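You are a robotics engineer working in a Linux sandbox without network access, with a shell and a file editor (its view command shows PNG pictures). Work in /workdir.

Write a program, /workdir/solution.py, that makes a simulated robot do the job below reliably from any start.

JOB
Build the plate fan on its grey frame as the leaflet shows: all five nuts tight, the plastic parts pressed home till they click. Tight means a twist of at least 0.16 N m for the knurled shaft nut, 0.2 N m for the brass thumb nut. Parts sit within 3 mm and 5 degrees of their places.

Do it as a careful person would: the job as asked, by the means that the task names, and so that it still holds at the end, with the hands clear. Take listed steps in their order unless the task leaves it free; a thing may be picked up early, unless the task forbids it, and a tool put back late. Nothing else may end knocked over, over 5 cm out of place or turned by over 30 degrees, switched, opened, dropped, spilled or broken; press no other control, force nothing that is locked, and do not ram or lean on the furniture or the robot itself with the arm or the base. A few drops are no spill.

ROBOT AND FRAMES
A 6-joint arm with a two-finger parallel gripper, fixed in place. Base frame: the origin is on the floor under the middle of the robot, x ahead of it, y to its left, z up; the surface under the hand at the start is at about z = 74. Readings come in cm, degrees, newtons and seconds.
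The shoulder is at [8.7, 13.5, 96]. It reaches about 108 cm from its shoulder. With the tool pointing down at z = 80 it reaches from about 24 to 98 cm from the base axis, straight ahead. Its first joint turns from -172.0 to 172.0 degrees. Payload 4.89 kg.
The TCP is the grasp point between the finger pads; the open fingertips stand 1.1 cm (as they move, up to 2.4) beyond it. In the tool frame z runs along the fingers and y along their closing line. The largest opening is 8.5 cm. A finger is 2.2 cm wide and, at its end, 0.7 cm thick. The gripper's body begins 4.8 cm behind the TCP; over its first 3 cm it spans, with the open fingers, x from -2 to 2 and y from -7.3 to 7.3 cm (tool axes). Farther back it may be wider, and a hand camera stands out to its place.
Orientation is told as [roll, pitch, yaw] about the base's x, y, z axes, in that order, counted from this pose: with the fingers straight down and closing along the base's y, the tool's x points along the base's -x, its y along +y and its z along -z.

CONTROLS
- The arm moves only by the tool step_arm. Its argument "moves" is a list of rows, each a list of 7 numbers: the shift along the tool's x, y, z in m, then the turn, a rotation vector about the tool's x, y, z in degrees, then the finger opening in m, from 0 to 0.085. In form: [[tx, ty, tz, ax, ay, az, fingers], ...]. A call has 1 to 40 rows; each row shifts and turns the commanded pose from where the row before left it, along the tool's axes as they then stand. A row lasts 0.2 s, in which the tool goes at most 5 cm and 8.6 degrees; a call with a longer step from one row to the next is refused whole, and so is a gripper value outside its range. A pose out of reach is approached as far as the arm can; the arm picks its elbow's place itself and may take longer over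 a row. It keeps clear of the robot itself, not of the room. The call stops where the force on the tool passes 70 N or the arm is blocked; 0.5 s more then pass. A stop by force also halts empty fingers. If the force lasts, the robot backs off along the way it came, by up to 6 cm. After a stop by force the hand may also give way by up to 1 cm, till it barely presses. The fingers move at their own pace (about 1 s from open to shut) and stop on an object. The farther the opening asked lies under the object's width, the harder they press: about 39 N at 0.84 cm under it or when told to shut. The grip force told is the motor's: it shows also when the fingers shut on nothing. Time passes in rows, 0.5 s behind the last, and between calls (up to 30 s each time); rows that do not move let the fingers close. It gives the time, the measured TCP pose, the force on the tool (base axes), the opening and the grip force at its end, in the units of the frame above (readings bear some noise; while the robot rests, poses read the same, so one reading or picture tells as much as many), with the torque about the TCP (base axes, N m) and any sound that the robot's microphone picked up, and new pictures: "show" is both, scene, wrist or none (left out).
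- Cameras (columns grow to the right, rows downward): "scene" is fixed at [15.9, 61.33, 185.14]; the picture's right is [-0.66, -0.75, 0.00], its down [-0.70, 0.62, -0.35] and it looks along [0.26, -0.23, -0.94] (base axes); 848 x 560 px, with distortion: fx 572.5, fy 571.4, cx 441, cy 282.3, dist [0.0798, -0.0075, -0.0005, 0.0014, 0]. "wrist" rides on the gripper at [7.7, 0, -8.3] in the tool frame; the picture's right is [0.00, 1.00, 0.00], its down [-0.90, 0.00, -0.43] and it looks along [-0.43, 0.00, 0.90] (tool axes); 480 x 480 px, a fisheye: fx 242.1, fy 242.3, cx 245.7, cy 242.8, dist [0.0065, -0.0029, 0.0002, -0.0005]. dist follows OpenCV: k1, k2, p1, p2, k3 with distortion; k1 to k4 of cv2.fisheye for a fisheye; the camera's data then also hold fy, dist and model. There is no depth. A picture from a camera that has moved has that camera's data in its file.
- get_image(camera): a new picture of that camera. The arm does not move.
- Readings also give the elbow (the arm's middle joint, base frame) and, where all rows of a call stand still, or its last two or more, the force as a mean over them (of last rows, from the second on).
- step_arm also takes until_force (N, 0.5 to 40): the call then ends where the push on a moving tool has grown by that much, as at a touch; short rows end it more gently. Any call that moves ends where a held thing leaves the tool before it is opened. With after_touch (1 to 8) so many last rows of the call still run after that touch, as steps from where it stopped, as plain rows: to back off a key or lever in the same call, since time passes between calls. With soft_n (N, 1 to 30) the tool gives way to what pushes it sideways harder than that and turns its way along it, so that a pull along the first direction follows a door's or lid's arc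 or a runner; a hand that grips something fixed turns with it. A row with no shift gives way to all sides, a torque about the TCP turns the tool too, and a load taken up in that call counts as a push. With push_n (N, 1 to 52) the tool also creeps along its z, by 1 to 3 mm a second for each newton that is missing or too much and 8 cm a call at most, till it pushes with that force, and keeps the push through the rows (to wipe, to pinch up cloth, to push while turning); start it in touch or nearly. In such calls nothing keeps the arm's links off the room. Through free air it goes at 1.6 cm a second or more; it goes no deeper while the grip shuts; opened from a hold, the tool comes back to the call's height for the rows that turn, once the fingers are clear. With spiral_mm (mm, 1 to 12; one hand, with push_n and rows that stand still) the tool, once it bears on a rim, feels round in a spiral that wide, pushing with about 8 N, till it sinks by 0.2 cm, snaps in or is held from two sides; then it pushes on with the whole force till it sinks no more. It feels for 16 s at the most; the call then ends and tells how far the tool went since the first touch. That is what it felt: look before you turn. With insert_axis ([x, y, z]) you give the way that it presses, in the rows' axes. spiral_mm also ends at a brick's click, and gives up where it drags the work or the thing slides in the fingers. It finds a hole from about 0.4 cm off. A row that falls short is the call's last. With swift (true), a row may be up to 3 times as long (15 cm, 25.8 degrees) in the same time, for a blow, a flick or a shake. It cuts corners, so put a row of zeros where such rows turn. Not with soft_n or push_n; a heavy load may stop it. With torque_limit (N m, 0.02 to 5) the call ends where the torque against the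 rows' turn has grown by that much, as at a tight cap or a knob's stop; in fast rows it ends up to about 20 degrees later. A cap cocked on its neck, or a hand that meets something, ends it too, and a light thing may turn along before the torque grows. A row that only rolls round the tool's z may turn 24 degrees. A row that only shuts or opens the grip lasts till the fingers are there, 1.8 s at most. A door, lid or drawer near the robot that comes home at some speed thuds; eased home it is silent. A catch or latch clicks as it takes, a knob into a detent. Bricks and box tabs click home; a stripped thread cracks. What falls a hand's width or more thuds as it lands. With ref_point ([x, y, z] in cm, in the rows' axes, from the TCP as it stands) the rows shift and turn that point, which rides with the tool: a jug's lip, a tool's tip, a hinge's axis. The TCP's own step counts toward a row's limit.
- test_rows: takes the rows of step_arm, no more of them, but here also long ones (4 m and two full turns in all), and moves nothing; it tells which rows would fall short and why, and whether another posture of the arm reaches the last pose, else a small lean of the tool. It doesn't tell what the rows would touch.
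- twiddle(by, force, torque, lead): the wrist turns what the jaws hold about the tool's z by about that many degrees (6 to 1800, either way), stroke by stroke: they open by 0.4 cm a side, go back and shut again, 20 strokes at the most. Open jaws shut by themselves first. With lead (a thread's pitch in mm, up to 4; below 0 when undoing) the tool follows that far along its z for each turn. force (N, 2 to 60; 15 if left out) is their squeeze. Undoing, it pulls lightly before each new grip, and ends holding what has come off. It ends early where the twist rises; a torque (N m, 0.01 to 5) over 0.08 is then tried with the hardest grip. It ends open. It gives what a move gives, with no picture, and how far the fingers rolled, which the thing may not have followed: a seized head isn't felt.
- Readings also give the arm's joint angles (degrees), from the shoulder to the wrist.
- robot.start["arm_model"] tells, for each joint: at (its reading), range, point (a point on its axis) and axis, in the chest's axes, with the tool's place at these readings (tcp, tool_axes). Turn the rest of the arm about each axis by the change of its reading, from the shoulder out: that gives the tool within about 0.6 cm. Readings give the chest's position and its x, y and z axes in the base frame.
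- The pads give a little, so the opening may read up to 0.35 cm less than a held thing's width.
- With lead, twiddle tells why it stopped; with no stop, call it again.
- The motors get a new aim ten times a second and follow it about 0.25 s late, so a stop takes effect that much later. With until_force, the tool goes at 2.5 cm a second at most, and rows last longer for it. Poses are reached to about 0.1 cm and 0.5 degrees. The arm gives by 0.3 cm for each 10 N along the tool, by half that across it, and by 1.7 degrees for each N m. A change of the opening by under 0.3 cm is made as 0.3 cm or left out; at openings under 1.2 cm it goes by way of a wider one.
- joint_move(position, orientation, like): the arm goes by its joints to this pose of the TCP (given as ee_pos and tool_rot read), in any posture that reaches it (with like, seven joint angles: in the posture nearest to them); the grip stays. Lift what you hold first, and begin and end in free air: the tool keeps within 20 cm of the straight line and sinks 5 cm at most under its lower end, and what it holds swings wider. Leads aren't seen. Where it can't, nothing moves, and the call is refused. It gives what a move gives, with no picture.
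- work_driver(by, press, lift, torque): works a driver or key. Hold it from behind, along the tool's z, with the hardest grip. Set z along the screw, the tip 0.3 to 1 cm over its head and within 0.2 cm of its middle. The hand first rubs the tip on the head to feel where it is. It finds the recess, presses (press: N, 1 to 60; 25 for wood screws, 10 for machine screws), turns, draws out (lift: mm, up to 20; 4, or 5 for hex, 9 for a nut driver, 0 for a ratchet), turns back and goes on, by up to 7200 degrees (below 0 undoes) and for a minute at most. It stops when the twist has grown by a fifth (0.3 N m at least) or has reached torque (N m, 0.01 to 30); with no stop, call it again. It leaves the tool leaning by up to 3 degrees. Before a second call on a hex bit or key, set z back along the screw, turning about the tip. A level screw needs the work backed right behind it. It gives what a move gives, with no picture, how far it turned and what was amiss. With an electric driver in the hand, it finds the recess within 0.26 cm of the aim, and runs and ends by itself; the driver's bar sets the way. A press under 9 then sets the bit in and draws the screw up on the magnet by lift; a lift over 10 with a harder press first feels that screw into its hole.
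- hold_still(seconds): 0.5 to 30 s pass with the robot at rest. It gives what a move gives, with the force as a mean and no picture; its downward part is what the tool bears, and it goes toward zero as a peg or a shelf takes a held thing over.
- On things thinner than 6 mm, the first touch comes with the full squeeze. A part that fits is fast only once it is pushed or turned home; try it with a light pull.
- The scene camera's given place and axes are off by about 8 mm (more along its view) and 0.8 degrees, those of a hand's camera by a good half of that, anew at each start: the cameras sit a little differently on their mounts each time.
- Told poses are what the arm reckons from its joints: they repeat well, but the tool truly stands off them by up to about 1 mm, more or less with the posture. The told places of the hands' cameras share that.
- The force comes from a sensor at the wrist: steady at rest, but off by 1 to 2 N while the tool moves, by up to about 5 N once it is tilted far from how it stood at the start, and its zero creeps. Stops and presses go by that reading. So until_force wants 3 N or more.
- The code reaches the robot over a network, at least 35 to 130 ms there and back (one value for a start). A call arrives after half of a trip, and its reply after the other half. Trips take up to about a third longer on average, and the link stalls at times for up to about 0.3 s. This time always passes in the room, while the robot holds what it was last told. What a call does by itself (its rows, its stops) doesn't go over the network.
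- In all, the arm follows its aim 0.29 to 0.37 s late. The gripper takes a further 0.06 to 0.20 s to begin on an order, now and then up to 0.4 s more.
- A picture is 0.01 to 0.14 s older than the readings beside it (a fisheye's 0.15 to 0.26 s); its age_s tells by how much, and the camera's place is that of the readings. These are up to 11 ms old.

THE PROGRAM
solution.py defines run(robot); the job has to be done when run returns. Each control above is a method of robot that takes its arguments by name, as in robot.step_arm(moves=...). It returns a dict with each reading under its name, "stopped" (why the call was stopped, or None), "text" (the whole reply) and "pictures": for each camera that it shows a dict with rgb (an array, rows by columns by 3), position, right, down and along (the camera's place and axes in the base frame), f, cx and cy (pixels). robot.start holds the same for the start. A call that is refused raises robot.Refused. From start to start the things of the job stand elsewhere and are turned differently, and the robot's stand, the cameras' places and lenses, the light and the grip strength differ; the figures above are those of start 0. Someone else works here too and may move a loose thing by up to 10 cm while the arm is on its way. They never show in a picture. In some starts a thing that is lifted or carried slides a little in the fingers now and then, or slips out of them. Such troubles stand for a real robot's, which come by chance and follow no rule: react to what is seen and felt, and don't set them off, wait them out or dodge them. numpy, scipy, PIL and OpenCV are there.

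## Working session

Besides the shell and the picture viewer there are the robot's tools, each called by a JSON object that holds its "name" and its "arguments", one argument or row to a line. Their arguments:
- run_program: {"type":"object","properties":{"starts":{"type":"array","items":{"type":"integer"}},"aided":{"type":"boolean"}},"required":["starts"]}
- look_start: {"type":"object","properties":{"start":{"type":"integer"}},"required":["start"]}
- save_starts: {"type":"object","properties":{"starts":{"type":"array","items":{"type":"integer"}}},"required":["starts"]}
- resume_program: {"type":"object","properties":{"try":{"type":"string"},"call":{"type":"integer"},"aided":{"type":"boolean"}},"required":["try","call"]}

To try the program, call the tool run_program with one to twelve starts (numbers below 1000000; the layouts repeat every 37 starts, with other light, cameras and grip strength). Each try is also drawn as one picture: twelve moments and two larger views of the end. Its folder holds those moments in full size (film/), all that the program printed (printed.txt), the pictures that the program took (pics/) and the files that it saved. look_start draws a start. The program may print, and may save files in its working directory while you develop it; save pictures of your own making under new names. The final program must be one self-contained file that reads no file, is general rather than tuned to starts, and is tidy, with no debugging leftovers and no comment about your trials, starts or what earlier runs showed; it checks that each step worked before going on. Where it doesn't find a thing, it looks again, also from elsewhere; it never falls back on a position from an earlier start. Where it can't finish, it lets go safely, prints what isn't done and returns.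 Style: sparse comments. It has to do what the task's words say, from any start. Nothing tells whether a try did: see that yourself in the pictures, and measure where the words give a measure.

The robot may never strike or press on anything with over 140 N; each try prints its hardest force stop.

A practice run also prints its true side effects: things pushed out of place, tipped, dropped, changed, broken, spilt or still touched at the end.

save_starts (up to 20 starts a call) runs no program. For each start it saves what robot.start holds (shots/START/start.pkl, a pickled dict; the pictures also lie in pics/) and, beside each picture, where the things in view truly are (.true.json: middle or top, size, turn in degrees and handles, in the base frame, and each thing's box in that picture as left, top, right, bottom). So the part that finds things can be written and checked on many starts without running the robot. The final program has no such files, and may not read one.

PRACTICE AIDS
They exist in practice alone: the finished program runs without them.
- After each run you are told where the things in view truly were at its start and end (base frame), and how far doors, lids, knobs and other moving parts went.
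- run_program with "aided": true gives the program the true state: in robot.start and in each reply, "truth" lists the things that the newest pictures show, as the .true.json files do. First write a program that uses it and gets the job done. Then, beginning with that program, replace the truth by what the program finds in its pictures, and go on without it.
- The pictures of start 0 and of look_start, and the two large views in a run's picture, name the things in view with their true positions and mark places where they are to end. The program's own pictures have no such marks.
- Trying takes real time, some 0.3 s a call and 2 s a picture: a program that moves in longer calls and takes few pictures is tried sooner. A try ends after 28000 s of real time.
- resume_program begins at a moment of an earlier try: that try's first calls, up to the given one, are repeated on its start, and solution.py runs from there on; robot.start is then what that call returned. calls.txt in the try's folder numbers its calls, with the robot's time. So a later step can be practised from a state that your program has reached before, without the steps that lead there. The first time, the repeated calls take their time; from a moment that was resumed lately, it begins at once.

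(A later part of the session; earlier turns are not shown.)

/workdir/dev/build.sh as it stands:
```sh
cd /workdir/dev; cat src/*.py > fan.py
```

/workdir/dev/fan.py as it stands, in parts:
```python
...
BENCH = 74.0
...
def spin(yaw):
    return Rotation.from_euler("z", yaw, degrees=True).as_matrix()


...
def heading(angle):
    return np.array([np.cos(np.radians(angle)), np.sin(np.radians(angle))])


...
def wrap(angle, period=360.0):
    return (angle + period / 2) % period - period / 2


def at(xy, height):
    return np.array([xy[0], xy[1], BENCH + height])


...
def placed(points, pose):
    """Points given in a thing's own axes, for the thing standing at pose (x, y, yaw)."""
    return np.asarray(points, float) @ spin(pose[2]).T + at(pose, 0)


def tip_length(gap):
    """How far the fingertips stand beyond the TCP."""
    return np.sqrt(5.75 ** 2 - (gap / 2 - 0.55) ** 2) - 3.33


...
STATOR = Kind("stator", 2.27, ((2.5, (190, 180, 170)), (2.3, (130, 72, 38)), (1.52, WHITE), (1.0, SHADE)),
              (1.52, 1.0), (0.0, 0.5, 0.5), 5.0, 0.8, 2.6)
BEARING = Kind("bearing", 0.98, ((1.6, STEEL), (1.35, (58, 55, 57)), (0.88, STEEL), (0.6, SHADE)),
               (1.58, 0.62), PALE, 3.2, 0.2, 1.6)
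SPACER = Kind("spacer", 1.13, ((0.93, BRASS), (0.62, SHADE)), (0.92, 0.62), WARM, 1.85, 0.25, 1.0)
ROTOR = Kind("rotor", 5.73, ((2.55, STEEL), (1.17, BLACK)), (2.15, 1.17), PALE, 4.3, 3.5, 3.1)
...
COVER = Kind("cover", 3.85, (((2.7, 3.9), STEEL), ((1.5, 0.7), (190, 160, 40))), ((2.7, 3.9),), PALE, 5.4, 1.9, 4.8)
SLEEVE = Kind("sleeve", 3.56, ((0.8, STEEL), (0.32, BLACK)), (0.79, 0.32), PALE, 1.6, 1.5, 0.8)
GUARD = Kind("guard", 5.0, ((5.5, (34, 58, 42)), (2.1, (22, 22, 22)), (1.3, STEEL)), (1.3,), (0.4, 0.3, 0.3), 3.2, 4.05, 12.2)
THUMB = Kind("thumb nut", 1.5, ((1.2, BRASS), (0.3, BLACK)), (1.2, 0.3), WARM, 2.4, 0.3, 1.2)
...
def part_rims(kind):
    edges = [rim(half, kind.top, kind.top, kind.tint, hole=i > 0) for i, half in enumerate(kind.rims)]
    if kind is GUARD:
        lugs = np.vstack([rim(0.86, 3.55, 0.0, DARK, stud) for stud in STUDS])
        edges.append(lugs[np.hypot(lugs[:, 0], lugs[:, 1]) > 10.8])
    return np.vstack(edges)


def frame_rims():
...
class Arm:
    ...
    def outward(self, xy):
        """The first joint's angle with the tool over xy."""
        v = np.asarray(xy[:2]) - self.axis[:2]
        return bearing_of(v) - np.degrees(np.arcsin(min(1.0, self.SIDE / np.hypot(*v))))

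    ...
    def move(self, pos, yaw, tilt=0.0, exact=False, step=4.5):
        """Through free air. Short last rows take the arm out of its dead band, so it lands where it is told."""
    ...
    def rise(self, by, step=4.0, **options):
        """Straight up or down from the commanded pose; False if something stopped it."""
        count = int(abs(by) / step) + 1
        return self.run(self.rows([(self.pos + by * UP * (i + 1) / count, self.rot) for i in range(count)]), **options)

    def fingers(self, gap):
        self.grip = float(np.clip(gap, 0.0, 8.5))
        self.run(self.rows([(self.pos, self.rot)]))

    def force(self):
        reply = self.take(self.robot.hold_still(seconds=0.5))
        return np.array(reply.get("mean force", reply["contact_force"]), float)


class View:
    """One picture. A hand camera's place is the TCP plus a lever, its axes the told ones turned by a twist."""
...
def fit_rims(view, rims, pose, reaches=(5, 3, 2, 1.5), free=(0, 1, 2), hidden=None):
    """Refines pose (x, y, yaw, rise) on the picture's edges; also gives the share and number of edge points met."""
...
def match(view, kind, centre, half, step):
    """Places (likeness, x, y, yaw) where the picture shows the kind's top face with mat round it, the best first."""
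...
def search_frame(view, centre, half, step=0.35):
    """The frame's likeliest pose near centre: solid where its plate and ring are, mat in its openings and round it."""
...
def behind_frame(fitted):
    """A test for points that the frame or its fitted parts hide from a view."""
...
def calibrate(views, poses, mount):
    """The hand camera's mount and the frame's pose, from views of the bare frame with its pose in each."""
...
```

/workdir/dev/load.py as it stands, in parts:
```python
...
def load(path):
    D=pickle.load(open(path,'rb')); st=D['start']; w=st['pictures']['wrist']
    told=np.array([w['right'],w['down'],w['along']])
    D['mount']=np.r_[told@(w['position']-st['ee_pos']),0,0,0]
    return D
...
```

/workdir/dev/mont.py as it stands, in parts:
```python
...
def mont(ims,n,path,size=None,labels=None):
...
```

View /workdir/start0/pics/000_scene.png

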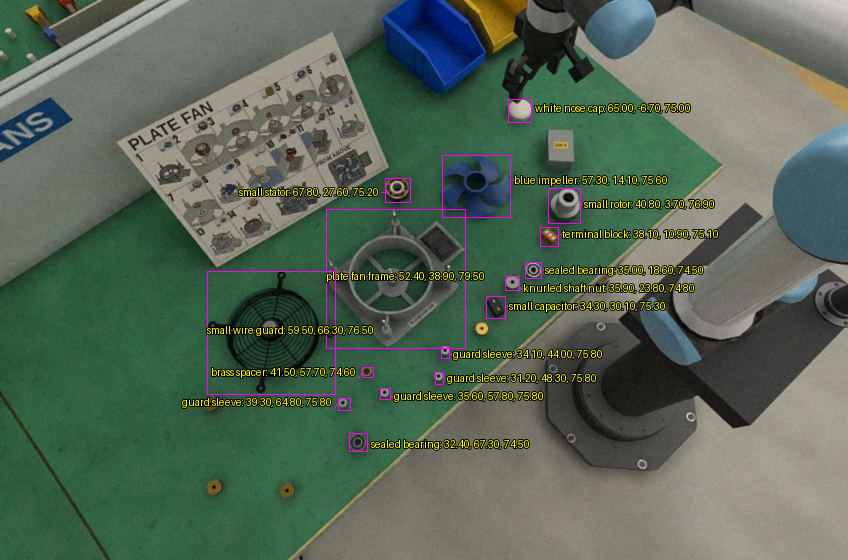

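```bash
cd /workdir; python3 -c "
import json,glob
f=sorted(glob.glob('shots/0/pics/*.true.json'))
print(f)
for t in (lambda j: j if isinstance(j,list) else j.get('things',j))(json.load(open(f[0]))): print({k:v for k,v in t.items() if k not in ('box',)})
" | cut -c1-260; ls runs/003_start0 runs/004_start0 runs/005_start0 runs/006_start0 pics| head -60; cat dev/load.py dev/mont.py dev/t_cal.py
```

```text
['shots/0/pics/000_scene.true.json', 'shots/0/pics/000_wrist.true.json']
{'name': 'plate fan frame', 'centre': [52.4, 38.9, 79.5], 'size': [26.2, 20.0, 11.0], 'yaw': -90.0, 'tilt': 0, 'foot_top_z': [74.0, 85.0]}
{'name': 'small stator', 'centre': [67.8, 27.6, 75.2], 'size': [5.2, 5.2, 2.4], 'yaw': 156.0, 'tilt': 0, 'foot_top_z': [74.0, 76.4]}
{'name': 'sealed bearing', 'centre': [32.4, 67.3, 74.5], 'size': [3.2, 3.2, 1.0], 'yaw': 96.0, 'tilt': 0, 'foot_top_z': [74.0, 75.0]}
{'name': 'sealed bearing', 'centre': [35.0, 18.6, 74.5], 'size': [3.2, 3.2, 1.0], 'yaw': -179.0, 'tilt': 0, 'foot_top_z': [74.0, 75.0]}
{'name': 'brass spacer', 'centre': [41.5, 57.7, 74.6], 'size': [1.9, 1.9, 1.2], 'yaw': 90.0, 'tilt': 0, 'foot_top_z': [74.0, 75.2]}
{'name': 'small rotor', 'centre': [40.8, 3.7, 76.9], 'size': [6.1, 6.1, 5.7], 'yaw': -118.0, 'tilt': 0, 'foot_top_z': [74.0, 79.7]}
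{'name': 'guard sleeve', 'centre': [35.6, 57.8, 75.8], 'size': [1.6, 1.6, 3.6], 'yaw': 22.0, 'tilt': 0, 'foot_top_z': [74.0, 77.6]}
{'name': 'guard sleeve', 'centre': [34.1, 44.0, 75.8], 'size': [1.6, 1.6, 3.6], 'yaw': 156.0, 'tilt': 0, 'foot_top_z': [74.0, 77.6]}
{'name': 'guard sleeve', 'centre': [31.2, 48.3, 75.8], 'size': [1.6, 1.6, 3.6], 'yaw': 102.0, 'tilt': 0, 'foot_top_z': [74.0, 77.6]}
{'name': 'guard sleeve', 'centre': [39.3, 64.8, 75.8], 'size': [1.6, 1.6, 3.6], 'yaw': 145.0, 'tilt': 0, 'foot_top_z': [74.0, 77.6]}
{'name': 'small wire guard', 'centre': [59.5, 66.3, 76.5], 'size': [17.8, 17.8, 5.0], 'yaw': -1.0, 'tilt': 0, 'foot_top_z': [74.0, 79.0]}
{'name': 'knurled shaft nut', 'centre': [35.9, 23.8, 74.8], 'size': [2.7, 2.7, 1.5], 'yaw': 87.0, 'tilt': 0, 'foot_top_z': [74.0, 75.5]}
{'name': 'blue impeller', 'centre': [57.3, 14.1, 75.6], 'size': [14.5, 14.8, 3.2], 'yaw': -88.0, 'tilt': 0, 'foot_top_z': [74.0, 77.2]}
{'name': 'white nose cap', 'centre': [65.0, -6.7, 75.0], 'size': [5.2, 5.2, 2.0], 'yaw': 142.0, 'tilt': 0, 'foot_top_z': [74.0, 76.0]}
{'name': 'terminal block', 'centre': [38.1, 10.9, 75.1], 'size': [3.0, 1.8, 2.2], 'yaw': -179.0, 'tilt': 0, 'foot_top_z': [74.0, 76.2]}
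{'name': 'small capacitor', 'centre': [34.3, 30.1, 75.3], 'size': [3.6, 2.0, 2.6], 'yaw': 166.0, 'tilt': 0, 'foot_top_z': [74.0, 76.6]}
pics:

runs/003_start0:
calls.txt
film
film.png
leaf0.pkl
leaf1.pkl
leaf2.pkl
leaf3.pkl
leaf4.pkl
leaf5.pkl
leaf6.pkl
leaf7.pkl
leaf8.pkl
pics
printed.txt
solution.py

runs/004_start0:
bearing0.pkl
bearing1.pkl
block0.pkl
block1.pkl
box0.pkl
box1.pkl
calls.txt
cap0.pkl
cap1.pkl
capacitor0.pkl
capacitor1.pkl
cover0.pkl
cover1.pkl
film
film.png
guard0.pkl
guard1.pkl
impeller0.pkl
impeller1.pkl
nut0.pkl
nut1.pkl
pics
post0.pkl
post1.pkl
printed.txt
rotor0.pkl
rotor1.pkl
shaft0.pkl
shaft1.pkl
sleeve0.pkl
sleeve1.pkl
solution.py
spacer0.pkl
spacer1.pkl
stator0.pkl
stator1.pkl
thumb0.pkl
thumb1.pkl

runs/005_start0:
import pickle,numpy as np,types,time,cv2
from fan import *
from mont import mont
def load(path):
    D=pickle.load(open(path,'rb')); st=D['start']; w=st['pictures']['wrist']
    told=np.array([w['right'],w['down'],w['along']])
    D['mount']=np.r_[told@(w['position']-st['ee_pos']),0,0,0]
    return D
def mk(d,mount):
    if d['cam']['model']!='fisheye': return View(d['cam'])
    a=types.SimpleNamespace(pos=np.array(d['ee']),rot=np.array([d['cam'][k] for k in('right','down','along')]).T@np.array([[0,1,0],[-.9028,0,-.4301],[-.4301,0,.9028]]),gap=d['gap'])
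    return View(d['cam'],a,mount)
def overlay(v,P,k=2,col=(255,0,0),im=None,mask=True):
    if im is None:
        im=np.clip(v.rgb,0,255).astype('u1')
        if mask: im[v.usable==0]=im[v.usable==0]//2+np.array([60,0,60],'u1')
        im=cv2.resize(im,None,fx=k,fy=k,interpolation=cv2.INTER_CUBIC)
    for u in v.project(P): cv2.circle(im,tuple(int(round(x)) for x in (u+.5)*k-.5),1,col,-1)
    return im
import numpy as np, cv2
def mont(ims,n,path,size=None,labels=None):
    if size: ims=[cv2.resize(i,(size,size) if np.isscalar(size) else size,interpolation=cv2.INTER_CUBIC) for i in ims]
    ims=[np.ascontiguousarray(i if i.ndim==3 else np.dstack([i]*3)).astype('u1') for i in ims]
    h=max(i.shape[0] for i in ims);w=max(i.shape[1] for i in ims)
    M=np.zeros(((len(ims)+n-1)//n*h,n*w,3),'u1')
    for k,i in enumerate(ims):
        i=i.copy()
        if labels: cv2.putText(i,str(labels[k]),(2,12),0,.42,(255,255,0),1,cv2.LINE_AA)
        M[k//n*h:k//n*h+i.shape[0],k%n*w:k%n*w+i.shape[1]]=i
    cv2.imwrite(path,M[...,::-1])
from load import *
import sys
ims=[];M={}
for s in (0,2,4,7,9,10):
    D=load(f'../runs/007_start{s}/data.pkl'); t0=time.time()
    f=[t for t in D['truth'] if 'frame' in t['name']][0]; tr=np.r_[np.array(f['centre'][:2])-3.1*heading(f['yaw']),f['yaw']]
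    sc=View(D['start']['pictures']['scene']); c=sc.pos+sc.axes[2]*(74-sc.pos[2])/sc.axes[2][2]
    print(s,'true',tr.round(2),'scene',search_frame(sc,c,50,.5),c.round())
    V=[mk(d,D['mount']) for d in D['data'] if d['tag'] in('high','cal','cal2')]
    sc,p=search_frame(V[0],V[0].pos,20); print('  high',sc,np.round(p,1))
    poses=[]
    for v in V:
        sc,q=search_frame(v,p,2.5,.25)
        r=fit_rims(v,frame_rims(),q,free=(0,1,2,3),hidden=behind_frame(())); poses.append(r[0])
        print(f'  {sc:.2f}/{r[1]:.2f}/{r[2]}',end='')
    m,pose,met=calibrate(V,poses,D['mount']);M[s]=(m,pose)
    print('\n  ',(m-D['mount']).round(3),pose.round(3),round(met,2),round(time.time()-t0,1))
    e=[]
    for v in V:
        v.remount(m); r=fit_rims(v,frame_rims(),pose[:3],hidden=behind_frame(())); e.append(r[0][:3]-pose[:3])
    print('  ',np.round(np.array(e).T*100).astype(int).tolist())
    for sel in ([0,1,3,5,7],[2,4,6,8,9]):
        m2,p2,_=calibrate([V[i] for i in sel],[poses[i] if V[i].remount(D['mount']) is None else 0 for i in sel],D['mount']); print('     sub',(m2-m).round(3),(p2-pose).round(3))
    if s in(0,7):
        v=V[2];v.remount(m);R=frame_rims();P=placed(R[:,:3],pose);ims.append(overlay(v,P[~behind_frame(())(v,P,pose)]))
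pickle.dump(M,open('mounts.pkl','wb'))
mont(ims,2,'a.png')
```

```bash
cd /workdir; ls runs/005_start0 runs/006_start0 runs/003_start0/pics | tr '\n' ' '; cd dev; python3 -c "
import pickle,glob,numpy as np
from mont import mont
for f in sorted(glob.glob('../runs/003_start0/leaf*.pkl')):
    d=pickle.load(open(f,'rb')); print(f,type(d), list(d.keys())[:12])
"
```

```text
runs/003_start0/pics: 000_scene.json 000_scene.png 000_wrist.json 000_wrist.png 004_wrist.json 004_wrist.png 006_wrist.json 006_wrist.png 008_wrist.json 008_wrist.png 010_wrist.json 010_wrist.png 013_wrist.json 013_wrist.png 015_wrist.json 015_wrist.png 017_wrist.json 017_wrist.png 020_wrist.json 020_wrist.png 022_wrist.json 022_wrist.png  runs/005_start0: calls.txt film film.png g0.pkl g2.pkl g4.pkl g6.pkl g8.5.pkl pics printed.txt solution.py v00.pkl v01.pkl v02.pkl v03.pkl v04.pkl v05.pkl v06.pkl v07.pkl v08.pkl v09.pkl v10.pkl v11.pkl v12.pkl v13.pkl v14.pkl v15.pkl v16.pkl v17.pkl v18.pkl v19.pkl v20.pkl v21.pkl v22.pkl v23.pkl v24.pkl v25.pkl v26.pkl v27.pkl v28.pkl v29.pkl  runs/006_start0: calls.txt film film.png pics printed.txt solution.py x.pkl ../runs/003_start0/leaf0.pkl <class 'dict'> ['cam', 'p', 'R', 'truth']
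../runs/003_start0/leaf1.pkl <class 'dict'> ['cam', 'p', 'R', 'truth']
../runs/003_start0/leaf2.pkl <class 'dict'> ['cam', 'p', 'R', 'truth']
../runs/003_start0/leaf3.pkl <class 'dict'> ['cam', 'p', 'R', 'truth']
../runs/003_start0/leaf4.pkl <class 'dict'> ['cam', 'p', 'R', 'truth']
../runs/003_start0/leaf5.pkl <class 'dict'> ['cam', 'p', 'R', 'truth']
../runs/003_start0/leaf6.pkl <class 'dict'> ['cam', 'p', 'R', 'truth']
../runs/003_start0/leaf7.pkl <class 'dict'> ['cam', 'p', 'R', 'truth']
../runs/003_start0/leaf8.pkl <class 'dict'> ['cam', 'p', 'R', 'truth']
```

```bash
cd /workdir/dev; python3 -c "
import cv2,glob
from mont import mont
fs=sorted(glob.glob('../runs/003_start0/pics/0*_wrist.png'))[1:]
mont([cv2.imread(f)[...,::-1] for f in fs],3,'a.png',size=480,labels=[f[-13:] for f in fs])
"
```

```text
(no output)
```

View /workdir/dev/a.png

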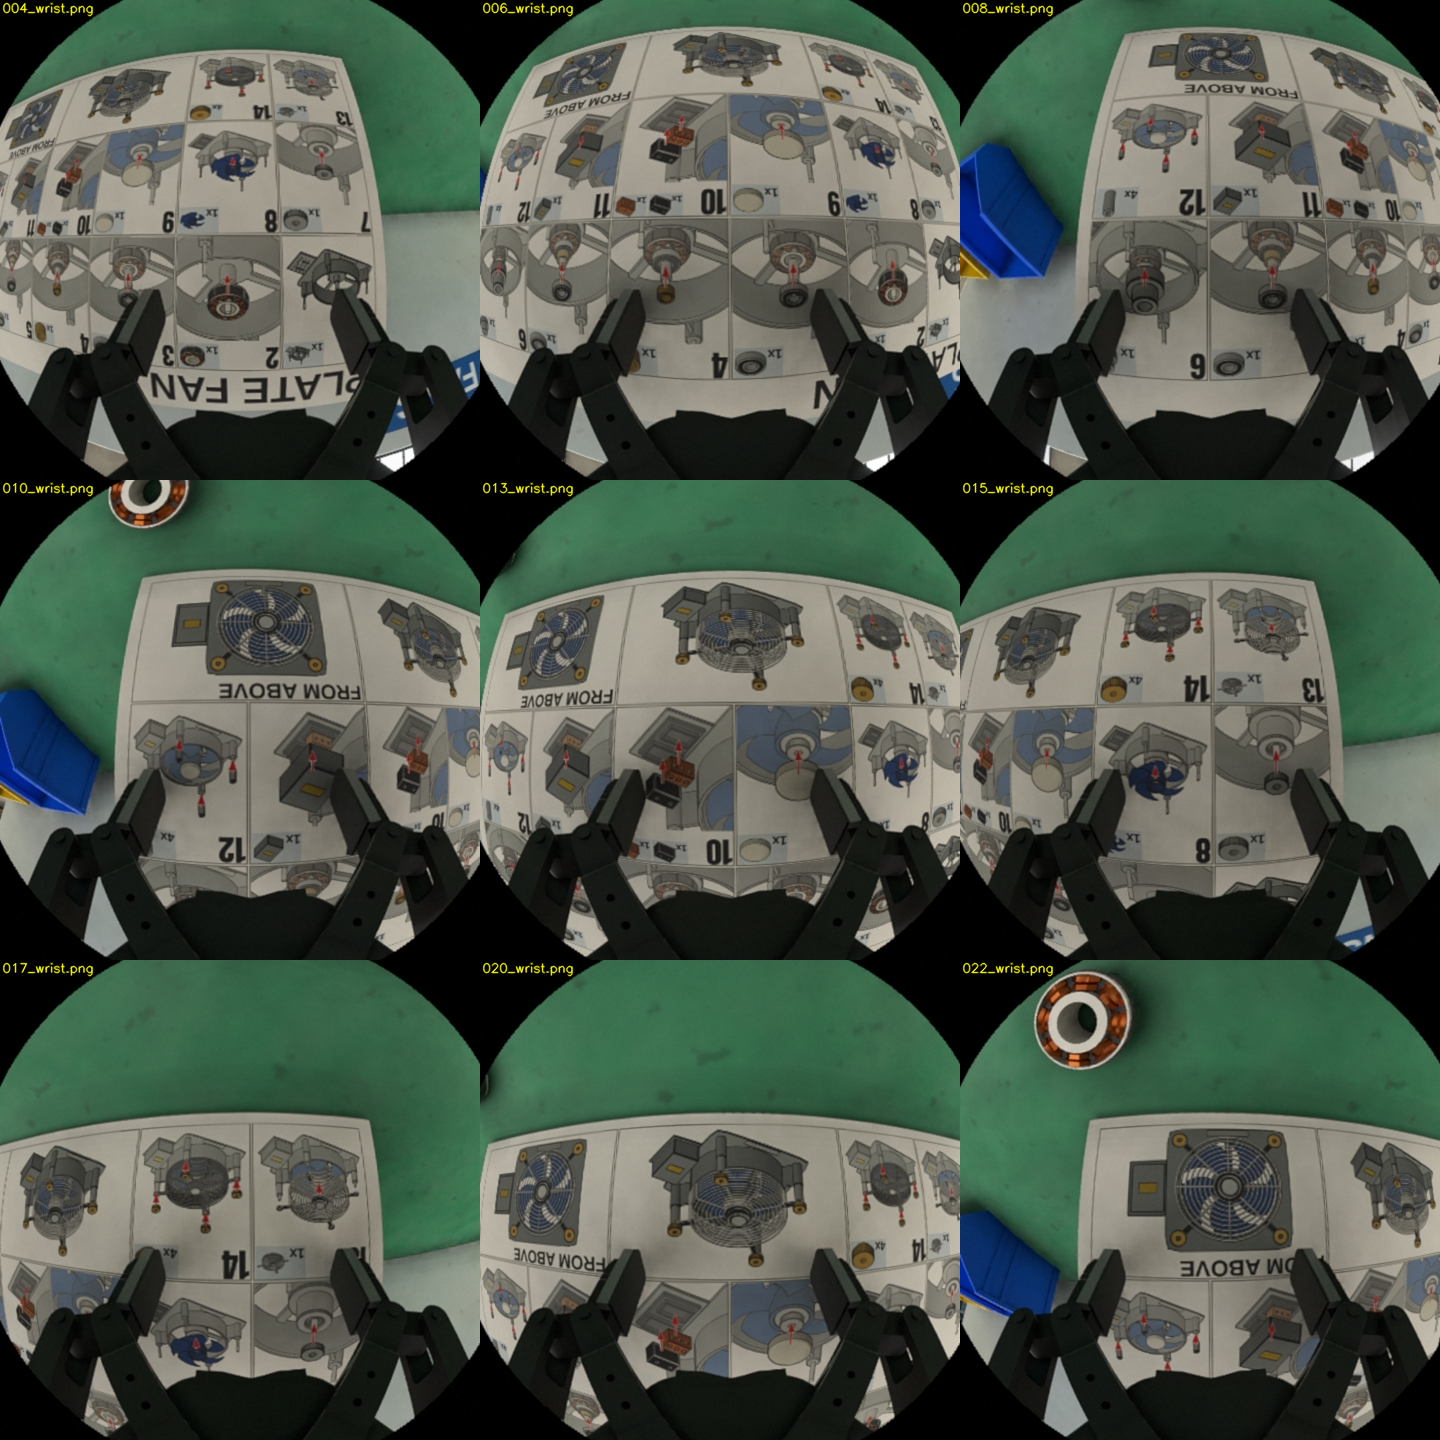

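```bash
cd /workdir/dev; python3 -c "
import pickle
D=pickle.load(open('../runs/007_start0/data.pkl','rb'))
for t in D['truth']: print(t['name'],t['centre'],t['size'],t['yaw'])
" | grep -i -E "thumb|cover"; head -c 1500 ../runs/006_start0/calls.txt; cat t_det.py | head -40
```

```text
terminal cover [51.3, -5.2, 75.9] [5.4, 7.8, 3.9] -134.0
1 2.2 s step_arm
2 3.3 s hold_still
3 4.4 s hold_still
4 5.4 s step_arm
5 6.3 s step_arm
6 7.3 s step_arm
7 8.3 s step_arm
8 9.2 s step_arm
9 10.1 s step_arm
10 11.1 s step_arm
11 12.0 s step_arm
12 13.1 s step_arm
13 14.2 s step_arm
14 16.7 s step_arm
15 17.9 s hold_still
16 19.0 s hold_still
17 19.9 s step_arm
18 20.8 s step_arm
19 21.8 s step_arm
20 22.7 s step_arm
21 23.6 s step_arm
22 24.6 s step_arm
23 25.5 s step_arm
24 26.4 s step_arm
25 27.6 s step_arm
26 28.7 s step_arm
27 28.8 s test_rows
28 28.9 s test_rows
29 30.6 s step_arm
30 31.9 s step_arm
31 33.5 s step_arm
32 35.2 s step_arm
33 36.9 s step_arm
34 38.6 s step_arm
35 40.4 s step_arm
36 41.7 s step_arm
37 43.0 s step_arm
38 44.4 s step_arm
39 45.7 s step_arm
40 49.0 s step_arm
41 50.4 s step_arm
42 51.7 s step_arm
43 51.8 s get_image
from load import *
M=pickle.load(open('mounts.pkl','rb'))
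names={'stator':STATOR,'bearing':BEARING,'spacer':SPACER,'rotor':ROTOR,'knurled shaft nut':NUT,'impeller':IMPELLER,'cap':CAP,'capacitor':CAPACITOR,'block':BLOCK,'cover':COVER,'sleeve':SLEEVE,'guard':GUARD,'brass thumb nut':THUMB}
kind=lambda n:names.get(n) or names.get(n.split()[-1])
import collections
own=collections.defaultdict(list);fits=collections.defaultdict(list)
for s in M:
    D=load(f'../runs/007_start{s}/data.pkl'); m,pose=M[s];t0=time.time()
    C=[]
    for d in D['data']:
        if d['tag'] in('high','survey'):
            v=mk(d,m)
            for k in KINDS: C+=[(*c,k) for c in match(v,k,v.pos,32,.16)]
    C.sort(key=lambda c:-c[0]);keep=[]
    for c in C:
        if all(apart(c[1:3],o[1:3])>min(max(c[4].bulk,o[4].bulk),8.5) for o in keep): keep.append(c)
    out=[]
    for c in keep:
        t=[t for t in D['truth'] if apart(t['centre'],c[1:3])<1.2]
        if t and kind(t[0]['name']) is c[4]: own[c[4].name].append(round(float(c[0]),2))
        elif c[0]>.7 and apart(c[1:3],pose)>12: out.append(f"{c[4].name}{'='+t[0]['name'] if t else ''} {c[0]:.2f} ({c[1]:.0f},{c[2]:.0f}){'F' if apart(c[1:3],pose)<14 else ''}")
    print(s,round(time.time()-t0),len(out),out[:9],'MISSED',[t['name'] for t in D['truth'] if kind(t['name']) and not any(apart(t['centre'],c[1:3])<1.2 and c[4] is kind(t['name']) for c in keep)])
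    for d in D['data']:
        k=kind(d['tag'])
        if k:
            v=mk(d,m);t=min([t for t in D['truth'] if t['name']==d['tag']],key=lambda t:apart(t['centre'],v.pos))
            r=[(match(v,q,t['centre'],1.5,.08)+[(0,0,0,0)])[0] for q in KINDS];c=r[KINDS.index(k)]
            oth=max((x[0],q.name) for x,q in zip(r,KINDS) if q is not k)
            if not c[0]: print('none',k.name);continue
            p,sh,n=fit_rims(v,part_rims(k),(c[1],c[2],t['yaw'] if k is GUARD else c[3]),(3,2,1.5),(0,1,2) if k.square or k is GUARD else (0,1))
            fits[k.name].append(f"{c[0]:.2f}/{oth[1][:4]}{oth[0]:.2f} {sh:.2f} {100*(p[0]-t['centre'][0]):.0f},{100*(p[1]-t['centre'][1]):.0f}"+(f" y{wrap(p[2]-t['yaw'],180):.1f}" if k.square or k is GUARD else ''))
for k in own: print(k,min(own[k]),np.median(own[k]).round(2),'|',' | '.join(sorted(fits[k])[:2]))
```

```bash
cd /workdir/dev; cat > spy.py <<'E'
import numpy as np,time,pickle
class Spy:
    """logs every call into log.txt"""
    def __init__(s,r):
        s.r=r; s.start=r.start; s.Refused=r.Refused; s.n=0; s.f=open('log.txt','w'); s.truth={}; s.last=None; s.t0=time.time()
    def note(s,*a):
        s.f.write('# '+' '.join(str(x) for x in a)+'\n'); s.f.flush()
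    def __getattr__(s,name):
        fn=getattr(s.r,name)
        def call(**k):
            o=fn(**k); s.n+=1; s.last=o
            kk={a:b for a,b in k.items() if a!='moves'}
            l=f"{s.n} {name[:4]} {len(k['moves']) if 'moves' in k else ''} {kk if kk else ''}"
            if 'ee_pos' in o:
                p=np.array(o['ee_pos'])-(0,0,74)
                l+=f" p{p.round(2).tolist()} r{np.round(o['tool_rot'],1).tolist()} F{np.round(o.get('mean force',o['contact_force']),1).tolist()} M{np.round(o['moment'],2).tolist()} g{o['finger_gap']}/{o['grasp_force']}"
                ex=[x for x in o['text'].split('\n') if not x.startswith(('time','ee_pos','tool_rot','contact_force','moment','finger_gap','grasp_force','joint angles','elbow','chest','mean force','truth'))]
                if ex: l+=' | '+' | '.join(ex)[:400]
            s.f.write(l+'\n'); s.f.flush()
            if 'truth' in o and name=='get_image': s.seen=o['truth']
            return o
        return call
E
cat > exp1.py <<'E'
from fan import *
from spy import Spy
import pickle
SAFE=13.0
class X:
    def __init__(s,robot,state=None):
        s.robot=robot=Spy(robot); s.arm=Arm(robot); s.hang=2.4; s.fitted=[]; s.pics=[]
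        w=robot.start['pictures']['wrist'] if state is None else None
        if state: s.mount,s.frame,s.fitted=state
        else: s.mount=np.r_[np.array([w['right'],w['down'],w['along']])@(w['position']-s.arm.pos),0,0,0]
    def picture(s,tag=''):
        o=s.robot.get_image(camera='wrist'); p=o['pictures']['wrist']
        pickle.dump(dict(tag=tag,cam=p,ee=s.arm.pos,rot=s.arm.rot,gap=s.arm.gap,truth=o.get('truth'),mount=s.mount,frame=getattr(s,'frame',None)),open(f'p{s.robot.n:03d}_{tag}.pkl','wb'))
        return View(p,s.arm,s.mount)
    def true(s,name):
        return [(t['centre'],t['tilt']) for t in s.robot.seen if name in t['name']]
    def travel(s,pos,yaw,tilt=0,exact=False):
        a=s.arm; clear=SAFE+s.hang
        if a.height<clear-.1: a.rise(clear-a.height)
        goal=at(pos,max(clear,pos[2]-BENCH))
        a.move(goal,yaw,tilt,exact)
        if pos[2]<goal[2]-.05: return a.rise(pos[2]-a.pos[2],step=.5,until_force=6)
    def look(s,xy,h,yaw,tag=''):
        s.travel(at(np.array(xy[:2])+7.7*heading(yaw),h-8.4),yaw); return s.picture(tag)
    def calib(s):
        sc=View(s.robot.start['pictures']['scene']); c=sc.pos+sc.axes[2]*(74-sc.pos[2])/sc.axes[2][2]
        _,p=search_frame(sc,c,50,.5); o=s.arm.outward(p)
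        V=[s.look(p,34,o)]; _,p=search_frame(V[0],p,15)
        V+=[s.look(p,24.5,o+d) for d in(-135,-45,45,135)]+[s.look(p[:2]+9*heading(o+d),28,o) for d in(-90,90)]
        poses=[fit_rims(v,frame_rims(),search_frame(v,p,2.5,.25)[1],free=(0,1,2,3),hidden=behind_frame(()))[0] for v in V]
        s.mount,s.frame,met=calibrate(V,poses,s.mount); print('cal',s.mount.round(2),s.frame.round(2),met)
    def pick(s,kind,xy,yaw=None):
        a=s.arm; s.robot.note('pick',kind.name); o=a.outward(xy)
        v=s.look(xy,24,o,'over'); c=match(v,kind,xy,10 if kind is not THUMB and kind is not SLEEVE else 3,.1)[0]
        free=(0,1,2) if kind.square or kind is GUARD else (0,1)
        p,sh,n=fit_rims(v,part_rims(kind),(c[1],c[2],yaw if kind is GUARD else c[3]),(3,2,1.5),free)
        if kind.square: yaw=p[2]+(90 if kind is COVER else 0); yaw=o+wrap(yaw-o,180)
        elif kind is GUARD: yaw=o+wrap(p[2]-o,90)
        elif yaw is None: yaw=o
        gap=min(8.5,kind.width+1.6); a.fingers(gap)
        s.travel(at(p,kind.top+.8+tip_length(gap)),yaw,exact=True)
        v=s.picture('hover'); q,sh2,n=fit_rims(v,part_rims(kind),p,(5,3,2,1.5),free)
        h=kind.tips+tip_length(kind.width)
        ok=a.rise(h-a.height,step=.35,until_force=5)
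        v=s.picture('open'); q2,sh3,n=fit_rims(v,part_rims(kind),p,(5,3,2,1.5),free)
        a.fingers(kind.width-1); a.force()
        v=s.picture('shut'); q3,sh4,n=fit_rims(v,part_rims(kind),q2,(5,3,2,1.5),free)
        print(kind.name,'over',p.round(2)[:3],round(sh,2),'| d',*[f'{(x-p)[:3].round(2)} {y:.2f}' for x,y in((q,sh2),(q2,sh3),(q3,sh4))],'gap',a.gap,ok,'h',round(a.height-h,2))
        s.hang=a.height; s.off=spin(-a.yaw)[:2,:2]@(q3[:2]-a.pos[:2]); s.dyaw=q3[2]-a.yaw; s.kind=kind
        a.rise(2.0,step=1); v=s.picture('lift'); s.inhand(v)
    def inhand(s,v):
        a=s.arm; kind=s.kind; free=(0,1,2) if kind.square or kind is GUARD else (0,1)
        p=np.r_[a.pos[:2]+spin(a.yaw)[:2,:2]@s.off,a.yaw+s.dyaw,a.height-s.hang]
        q,sh,n=fit_rims(v,part_rims(kind),p,(3,2,1.5),free)
        print('   inhand',s.off.round(2),(spin(-a.yaw)[:2,:2]@(q-p)[:2]).round(3),round(q[2]-p[2],2),round(sh,2),n)
    def hover(s,place,entry,turn):
        a=s.arm; yaw=s.frame[2]+turn
        for i in range(2):
            xy=placed([[*place,0]],s.frame)[0,:2]-spin(yaw)[:2,:2]@s.off
            if i==0: s.travel(at(xy,entry+.8+s.hang),yaw,exact=True)
            else: a.move(at(xy,entry+.4+s.hang),yaw,exact=True); break
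            v=s.picture('pre'); s.inhand(v)
            bf=behind_frame(s.fitted); kind=s.kind; foot=a.height-s.hang; c=a.pos[:2]+spin(a.yaw)[:2,:2]@s.off
            def hid(view,pts,pose):
                h=bf(view,pts,pose)
                for z in (foot,foot+kind.top):
                    P=pts+(view.pos-pts)*((BENCH+z-pts[:,2:])/(view.pos[2]-pts[:,2:]))
                    h|=np.hypot(*(P[:,:2]-c).T)<min(kind.bulk,8.7)+.3
                return h
            f,sh,n=fit_rims(v,frame_rims(),s.frame,hidden=hid); print('   frame d',(f[:3]-s.frame).round(3),round(sh,2),n)
            if sh>.5 and n>80: s.frame=f[:3]; yaw=s.frame[2]+turn
    def st(s,tag):
        a=s.arm; r=a.reply; print('   ',tag,'foot',round(a.height-s.hang,2),'F',np.round(r.get('mean force',r['contact_force']),1),'gap',a.gap,[l for l in r['text'].split('\n') if any(w in l for w in('sound','click','spiral','felt','twist','sank','rolled'))])
    def lower(s,seat,F=4):
        a=s.arm; a.rise(seat-.3+s.hang-a.height,step=.15,until_force=F); s.st('touch')
    def push(s,n,rows=8,**k):
        a=s.arm; a.run([[0,0,0,0,0,0,a.grip/100]]*rows,push_n=n,**k); s.st(f'push{n}{k}')
    def release(s,place,seat):
        a=s.arm; k=s.kind; a.fingers(k.width+1.0); s.hang=2.4
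        s.fitted.append((k,place,seat)); s.picture('free'); print('    true',s.true(k.name.split()[-1]),'want',placed([[*place,0]],s.frame)[0,:2].round(2))
        a.rise(SAFE+2.4-a.height); pickle.dump((s.mount,s.frame,s.fitted),open(f'state{s.robot.n}.pkl','wb'))
E
cat > ../solution.py <<'E'
import sys
sys.path.insert(0,'/workdir/dev')
def run(robot):
    from exp1 import X,STATOR,BEARING,SPACER,ROTOR,np,wrap
    x=X(robot); x.calib()
    for k,xy,entry,seat,yaw in ((STATOR,(67.8,27.6),7.8,.55,120),(BEARING,(32.4,67.3),7.8,3.0,None),(SPACER,(41.5,57.7),7.8,4.0,0),(BEARING,(35,18.6),7.8,5.2,None),(ROTOR,(40.8,3.7),7.8,.8,None)):
        x.pick(k,xy,yaw); x.hover((0,0),entry,90); x.lower(seat)
        if x.arm.height-x.hang>seat+.4:
            x.push(10,spiral_mm=3); x.lower(seat)
        x.push(8); x.push(15); x.release((0,0),seat)
E
sh build.sh
```

```text
(no output)
```

{"name": "run_program", "arguments": {
  "starts": [0],
  "aided": true
}}

```text
start 0: the program ran to its end; ended at 339 s after 183 calls; force stops 0; side effects: none; picture: runs/008_start0/film.png
truly, at the start (base frame, cm): plate fan frame middle [52.4, 38.9, 79.5], turned -90.0 degrees; small stator middle [67.8, 27.6, 75.2], turned 156.0 degrees; sealed bearing middle [32.4, 67.3, 74.5], turned 96.0 degrees; sealed bearing middle [35.0, 18.6, 74.5], turned -179.0 degrees; brass spacer middle [41.5, 57.7, 74.6], turned 90.0 degrees; small rotor middle [40.8, 3.7, 76.9], turned -118.0 degrees; guard sleeve middle [35.6, 57.8, 75.8], turned 22.0 degrees; guard sleeve middle [34.1, 44.0, 75.8], turned 156.0 degrees; guard sleeve middle [31.2, 48.3, 75.8], turned 102.0 degrees; guard sleeve middle [39.3, 64.8, 75.8], turned 145.0 degrees; small wire guard middle [59.5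, 66.3, 76.5], turned -1.0 degrees; knurled shaft nut middle [35.9, 23.8, 74.8], turned 87.0 degrees; blue impeller middle [57.3, 14.1, 75.6], turned -88.0 degrees; white nose cap middle [65.0, -6.7, 75.0], turned 142.0 degrees; terminal block middle [38.1, 10.9, 75.1], turned -179.0 degrees; small capacitor middle [34.3, 30.1, 75.3], turned 166.0 degrees
truly, at the end (base frame, cm): plate fan frame middle [52.2, 38.8, 79.5], turned -89.0 degrees; sealed bearing middle [52.1, 41.8, 77.7], turned 39.0 degrees; sealed bearing middle [28.6, 23.2, 74.5], turned 177.0 degrees; brass spacer middle [52.1, 41.9, 78.8], turned 91.0 degrees; small rotor middle [52.1, 41.9, 77.6], turned -101.0 degrees; guard sleeve middle [35.6, 57.8, 75.8], turned 22.0 degrees; guard sleeve middle [34.1, 44.0, 75.8], turned 156.0 degrees; guard sleeve middle [31.2, 48.3, 75.8], turned 102.0 degrees; guard sleeve middle [39.3, 64.8, 75.8], turned 145.0 degrees; small wire guard middle [59.5, 66.3, 76.5], turned -1.0 degrees; knurled shaft nut middle [35.9, 23.8, 74.8], turned 87.0 degrees; blue impeller middle [57.3, 14.1, 75.6], turned -88.0 degrees; white nose cap middle [65.0, -6.7, 75.0], turned 142.0 degrees; terminal block middle [38.1, 10.9, 75.1], turned -179.0 degrees; small capacitor middle [34.3, 30.1, 75.3], turned 166.0 degrees; terminal cover middle [51.3, -5.2, 75.9], turned -134.0 degrees
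.08  0.09  0.  ] 0.99 [-0.09  0.09  0.  ] 0.91 gap 5.12 True h 0.05
   inhand [0.1 0. ] [-0.002  0.002] 0.0 0.85 58
   inhand [0.1 0. ] [ 0.009 -0.002] 0.0 0.88 60
   frame d [-0.004  0.007  0.053] 0.93 328
    touch foot 2.48 F [ 0.7  0.  -1.3] gap 5.12 []
    push10{'spiral_mm': 3} foot 0.47 F [ 0.4 -0.3  6.1] gap 5.12 []
    touch foot 0.47 F [ 4.9 -0.1  0.7] gap 5.12 []
    push8{} foot 0.47 F [ 4.9 -2.2  5.1] gap 5.12 []
    push15{} foot 0.47 F [ 3.4 -3.2 12.1] gap 5.12 []
    true [([52.1, 41.9, 75.8], 0)] want [52.35 41.98]
bearing over [32.4  67.21  0.  ] 1.0 | d [0.   0.01 0.  ] 0.92 [-0.01  0.01  0.  ] 0.90 [-0.    0.02  0.  ] 0.85 gap 3.15 True h 0.02
   inhand [-0.01 -0.  ] [-0.002  0.003] 0.0 0.83 39
   inhand [-0.01 -0.  ] [-0.041 -0.022] 0.0 0.55 26
   frame d [-0.254 -0.12   0.597] 0.89 339
    touch foot 3.21 F [-0.3  0.1  1.1] gap 3.15 []
    push8{} foot 3.21 F [-1.7 -0.6  7. ] gap 3.15 []
    push15{} foot 3.18 F [-3.  -1.6 13.7] gap 3.15 []
    true [([52.1, 41.9, 77.7], 0), ([35.0, 18.6, 74.5], 0)] want [52.1  41.86]
spacer over [41.47 57.7   0.  ] 1.0 | d [-0.05 -0.02  0.  ] 0.77 [-0.01 -0.01  0.  ] 0.73 [-0.02 -0.1   0.  ] 0.63 gap 1.89 True h -0.02
   inhand [ 0.01 -0.03] [-0.021  0.046] 0.0 0.39 15
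   inhand [ 0.01 -0.03] [-0.004  0.005] 0.0 0.51 18
   frame d [-0.005  0.006 -0.037] 0.91 327
    touch foot 4.2 F [-0.7  0.5  1.6] gap 1.89 []
    push8{} foot 4.2 F [-1.7 -0.2  7.2] gap 1.89 []
    push15{} foot 4.2 F [-3.4 -1.2 14.2] gap 1.89 []
    true [([52.1, 41.9, 78.8], 0)] want [52.1  41.87]
bearing over [35.03 18.52  0.  ] 1.0 | d [0. 0. 0.] 0.00 [0. 0. 0.] 0.00 [0. 0. 0.] 0.00 gap 2.25 True h -0.01
   inhand [-0.01  0.01] [0. 0.] 0.0 0.0 0
   inhand [-0.01  0.01] [0. 0.] 0.0 0.0 0
   frame d [ 0.001 -0.031  0.024] 0.9 328
    touch foot 5.03 F [-0.3  0.5  1.1] gap 2.25 []
    push8{} foot 4.0 F [-0.6  0.3  2.3] gap 2.25 []
    push15{} foot 4.0 F [-3.2 -1.2 14.2] gap 2.29 []
    true [([52.1, 41.9, 77.7], 0), ([28.6, 23.2, 74.5], 0)] want [52.1  41.84]
rotor over [40.8  3.7  0. ] 0.43 | d [0.05 0.   0.  ] 0.43 [ 0.06 -0.01  0.  ] 0.43 [0.1  0.01 0.  ] 0.60 gap 4.12 True h 0.03
   inhand [0.09 0.02] [0.002 0.003] 0.0 0.59 34
   inhand [0.09 0.02] [ 0.027 -0.01 ] 0.0 0.55 32
   frame d [ 0.007  0.029 -0.006] 0.92 348
    touch foot 0.75 F [-0.2  0.7 -1. ] gap 4.12 []
    push8{} foot 0.72 F [-1.7 -0.8  5.7] gap 4.12 []
    push15{} foot 0.7 F [-3.3 -2.  12.2] gap 4.12 []
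    true [([52.1, 41.9, 77.6], 0)] want [52.1  41.87]
```

```bash
cd /workdir/runs/008_start0; head -3 printed.txt; awk '/pick stator/,/pick bearing/' log.txt | head -32 | cut -c1-420
```

```text
cal [ -0.13  -3.5  -10.45  -0.47   0.22   0.21] [ 52.36  41.98 270.33] 0.9506548175865295
stator over [67.8  27.57  0.  ] 1.0 | d [-0.06  0.08  0.  ] 0.99 [-0.08  0.09  0.  ] 0.99 [-0.09  0.09  0.  ] 0.91 gap 5.12 True h 0.05
   inhand [0.1 0. ] [-0.002  0.002] 0.0 0.85 58
# pick stator
15 step 11  p[75.29, 29.18, 15.65] r[-0.3, 0.1, 12.8] F[-0.4, -0.2, 1.5] M[0.03, -0.07, 0.0] g8.53/0.0 | joints allow a turn about the tool's z of: [170.0, -170.0]
16 get_  {'camera': 'wrist'}
17 step 1  p[75.28, 29.19, 15.66] r[-0.3, 0.1, 12.8] F[-0.6, -0.0, 1.5] M[0.01, -0.09, 0.0] g6.64/0.1 | joints allow a turn about the tool's z of: [170.0, -170.0]
18 step 18  p[67.77, 27.61, 15.34] r[-0.1, -0.1, 119.8] F[0.1, 0.6, 1.3] M[-0.07, -0.01, 0.01] g6.64/0.1 | joints allow a turn about the tool's z of: [280.0, -60.0]
19 step 4  p[67.83, 27.54, 15.41] r[-0.1, -0.1, 119.8] F[-0.2, 0.8, 0.5] M[-0.1, -0.04, 0.0] g6.64/0.0 | joints allow a turn about the tool's z of: [280.0, -60.0]
20 step 4  p[67.83, 27.55, 15.43] r[-0.1, -0.1, 120.3] F[-0.2, 0.1, 0.6] M[0.0, -0.04, 0.02] g6.64/0.0 | joints allow a turn about the tool's z of: [280.0, -60.0]
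21 step 4  p[67.78, 27.63, 15.37] r[0.2, 0.1, 119.9] F[-0.4, 0.3, 0.9] M[-0.04, -0.07, 0.0] g6.64/0.1 | joints allow a turn about the tool's z of: [280.0, -60.0]
22 step 22 {'until_force': 6} p[67.76, 27.59, 4.77] r[0.2, 0.1, 119.9] F[0.4, 0.3, 1.1] M[-0.05, 0.05, 0.02] g6.64/0.1 | joints allow a turn about the tool's z of: [280.0, -60.0]
23 get_  {'camera': 'wrist'}
24 step 6 {'until_force': 5} p[67.76, 27.59, 2.89] r[0.2, 0.1, 119.9] F[-0.1, -0.1, 0.7] M[0.02, -0.03, 0.01] g6.64/0.1 | joints allow a turn about the tool's z of: [280.0, -60.0]
25 get_  {'camera': 'wrist'}
26 step 1  p[67.77, 27.57, 2.93] r[0.1, 0.1, 119.9] F[0.1, -0.0, 1.0] M[0.04, -0.06, -0.01] g5.12/38.1 | joints allow a turn about the tool's z of: [280.0, -60.0]
27 hold  {'seconds': 0.5} p[67.76, 27.57, 2.93] r[0.1, 0.1, 119.9] F[-0.3, -0.2, 1.2] M[0.05, -0.05, 0.0] g5.12/38.9
28 get_  {'camera': 'wrist'}
29 step 3  p[67.75, 27.58, 4.92] r[0.2, 0.1, 119.9] F[0.4, 0.3, -1.3] M[-0.04, 0.03, -0.01] g5.12/38.9 | joints allow a turn about the tool's z of: [280.0, -60.0]
30 get_  {'camera': 'wrist'}
31 step 3  p[67.74, 27.6, 15.93] r[0.2, 0.1, 119.9] F[-0.7, 0.6, -1.8] M[-0.08, -0.11, 0.0] g5.12/39.3 | joints allow a turn about the tool's z of: [280.0, -60.0]
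32 step 19  p[52.3, 41.93, 15.87] r[0.1, 0.2, 0.4] F[-0.3, 0.1, -1.2] M[-0.02, -0.05, 0.0] g5.12/38.4 | joints allow a turn about the tool's z of: [140.0, -200.0]
33 step 4  p[52.21, 41.98, 15.9] r[-0.3, -0.2, 0.4] F[0.4, 0.5, -0.8] M[-0.06, 0.04, 0.01] g5.12/38.4 | joints allow a turn about the tool's z of: [140.0, -200.0]
34 step 4  p[52.26, 41.94, 15.93] r[0.4, -0.1, 0.4] F[0.1, -0.1, -1.1] M[0.02, -0.01, 0.01] g5.12/39.2 | joints allow a turn about the tool's z of: [140.0, -200.0]
35 step 4  p[52.33, 42.02, 15.97] r[0.1, 0.2, 0.4] F[0.0, 0.1, -1.8] M[0.0, -0.02, 0.02] g5.12/38.6 | joints allow a turn about the tool's z of: [140.0, -200.0]
36 step 9 {'until_force': 6} p[52.29, 41.98, 11.61] r[0.1, 0.2, 0.4] F[-0.1, 0.1, -1.5] M[0.0, -0.04, 0.01] g5.12/38.5 | joints allow a turn about the tool's z of: [140.0, -200.0]
37 get_  {'camera': 'wrist'}
38 step 4  p[52.24, 42.02, 11.1] r[-0.3, -0.2, 0.4] F[-0.7, 0.1, -0.6] M[0.0, -0.11, 0.01] g5.12/38.3 | joints allow a turn about the tool's z of: [140.0, -200.0]
39 step 4  p[52.21, 41.96, 11.07] r[0.1, 0.2, 0.4] F[-0.7, 0.5, -1.1] M[-0.06, -0.11, 0.01] g5.12/38.5 | joints allow a turn about the tool's z of: [140.0, -200.0]
40 step 4  p[52.29, 41.99, 11.13] r[-0.3, -0.2, 0.4] F[-0.1, 0.8, -0.9] M[-0.1, -0.02, 0.01] g5.12/39.2 | joints allow a turn about the tool's z of: [140.0, -200.0]
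41 step 4  p[52.29, 42.0, 11.18] r[0.1, 0.2, 0.4] F[-0.2, -0.5, -1.0] M[0.08, -0.05, 0.01] g5.12/39.3 | joints allow a turn about the tool's z of: [140.0, -200.0]
42 step 40 {'until_force': 4} p[52.34, 41.98, 5.41] r[0.1, 0.2, 0.4] F[0.7, 0.0, -1.3] M[-0.01, -0.03, 0.0] g5.12/38.9 | joints allow a turn about the tool's z of: [140.0, -200.0] | stopped in row 40: the force on the tool changed by as much as was asked; the commanded pose now lies on the row's line, as far along as the tool got
43 step 8 {'push_n': 10, 'spiral_mm': 3} p[52.12, 41.86, 3.4] r[0.1, -0.4, 0.0] F[0.4, -0.3, 6.1] M[0.01, -0.03, 0.06] g5.12/38.9 | joints allow a turn about the tool's z of: [140.0, -200.0] | the tool went since the first touch: [-0.22, -0.18, -0.12]
44 step 2 {'until_force': 4} p[52.12, 41.86, 3.4] r[0.1, -0.4, 0.0] F[4.9, -0.1, 0.7] M[0.07, 0.1, 0.01] g5.12/38.8 | joints allow a turn about the tool's z of: [140.0, -200.0] | stopped in row 2: the force on the tool changed by as much as was asked; the commanded pose now lies on the row's line, as far along as the tool got
45 step 8 {'push_n': 8} p[52.09, 41.87, 3.4] r[0.2, -0.4, 0.0] F[4.9, -2.2, 5.1] M[-0.12, -0.07, 0.01] g5.12/39.0 | joints allow a turn about the tool's z of: [140.0, -200.0]
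```

```bash
cd /workdir/dev; cat > pv.py <<'E'
import pickle,glob,sys,cv2,numpy as np
from mont import mont
run,pat,n=sys.argv[1],sys.argv[2].split(','),int(sys.argv[3])
crop=[int(x) for x in sys.argv[4].split(',')] if len(sys.argv)>4 else (0,480,0,480)
size=int(sys.argv[5]) if len(sys.argv)>5 else 360
fs=[f for f in sorted(glob.glob(f'../runs/{run}/p[0-9]*.pkl')) if any(p in f.split('/')[-1] for p in pat)]
mont([pickle.load(open(f,'rb'))['cam']['rgb'][crop[0]:crop[1],crop[2]:crop[3]] for f in fs],n,'a.png',size=size,labels=[f.split('/')[-1][:-4] for f in fs])
E
python3 pv.py 008_start0 shut,pre,free 6 130,410,105,385 260
```

```text
(no output)
```

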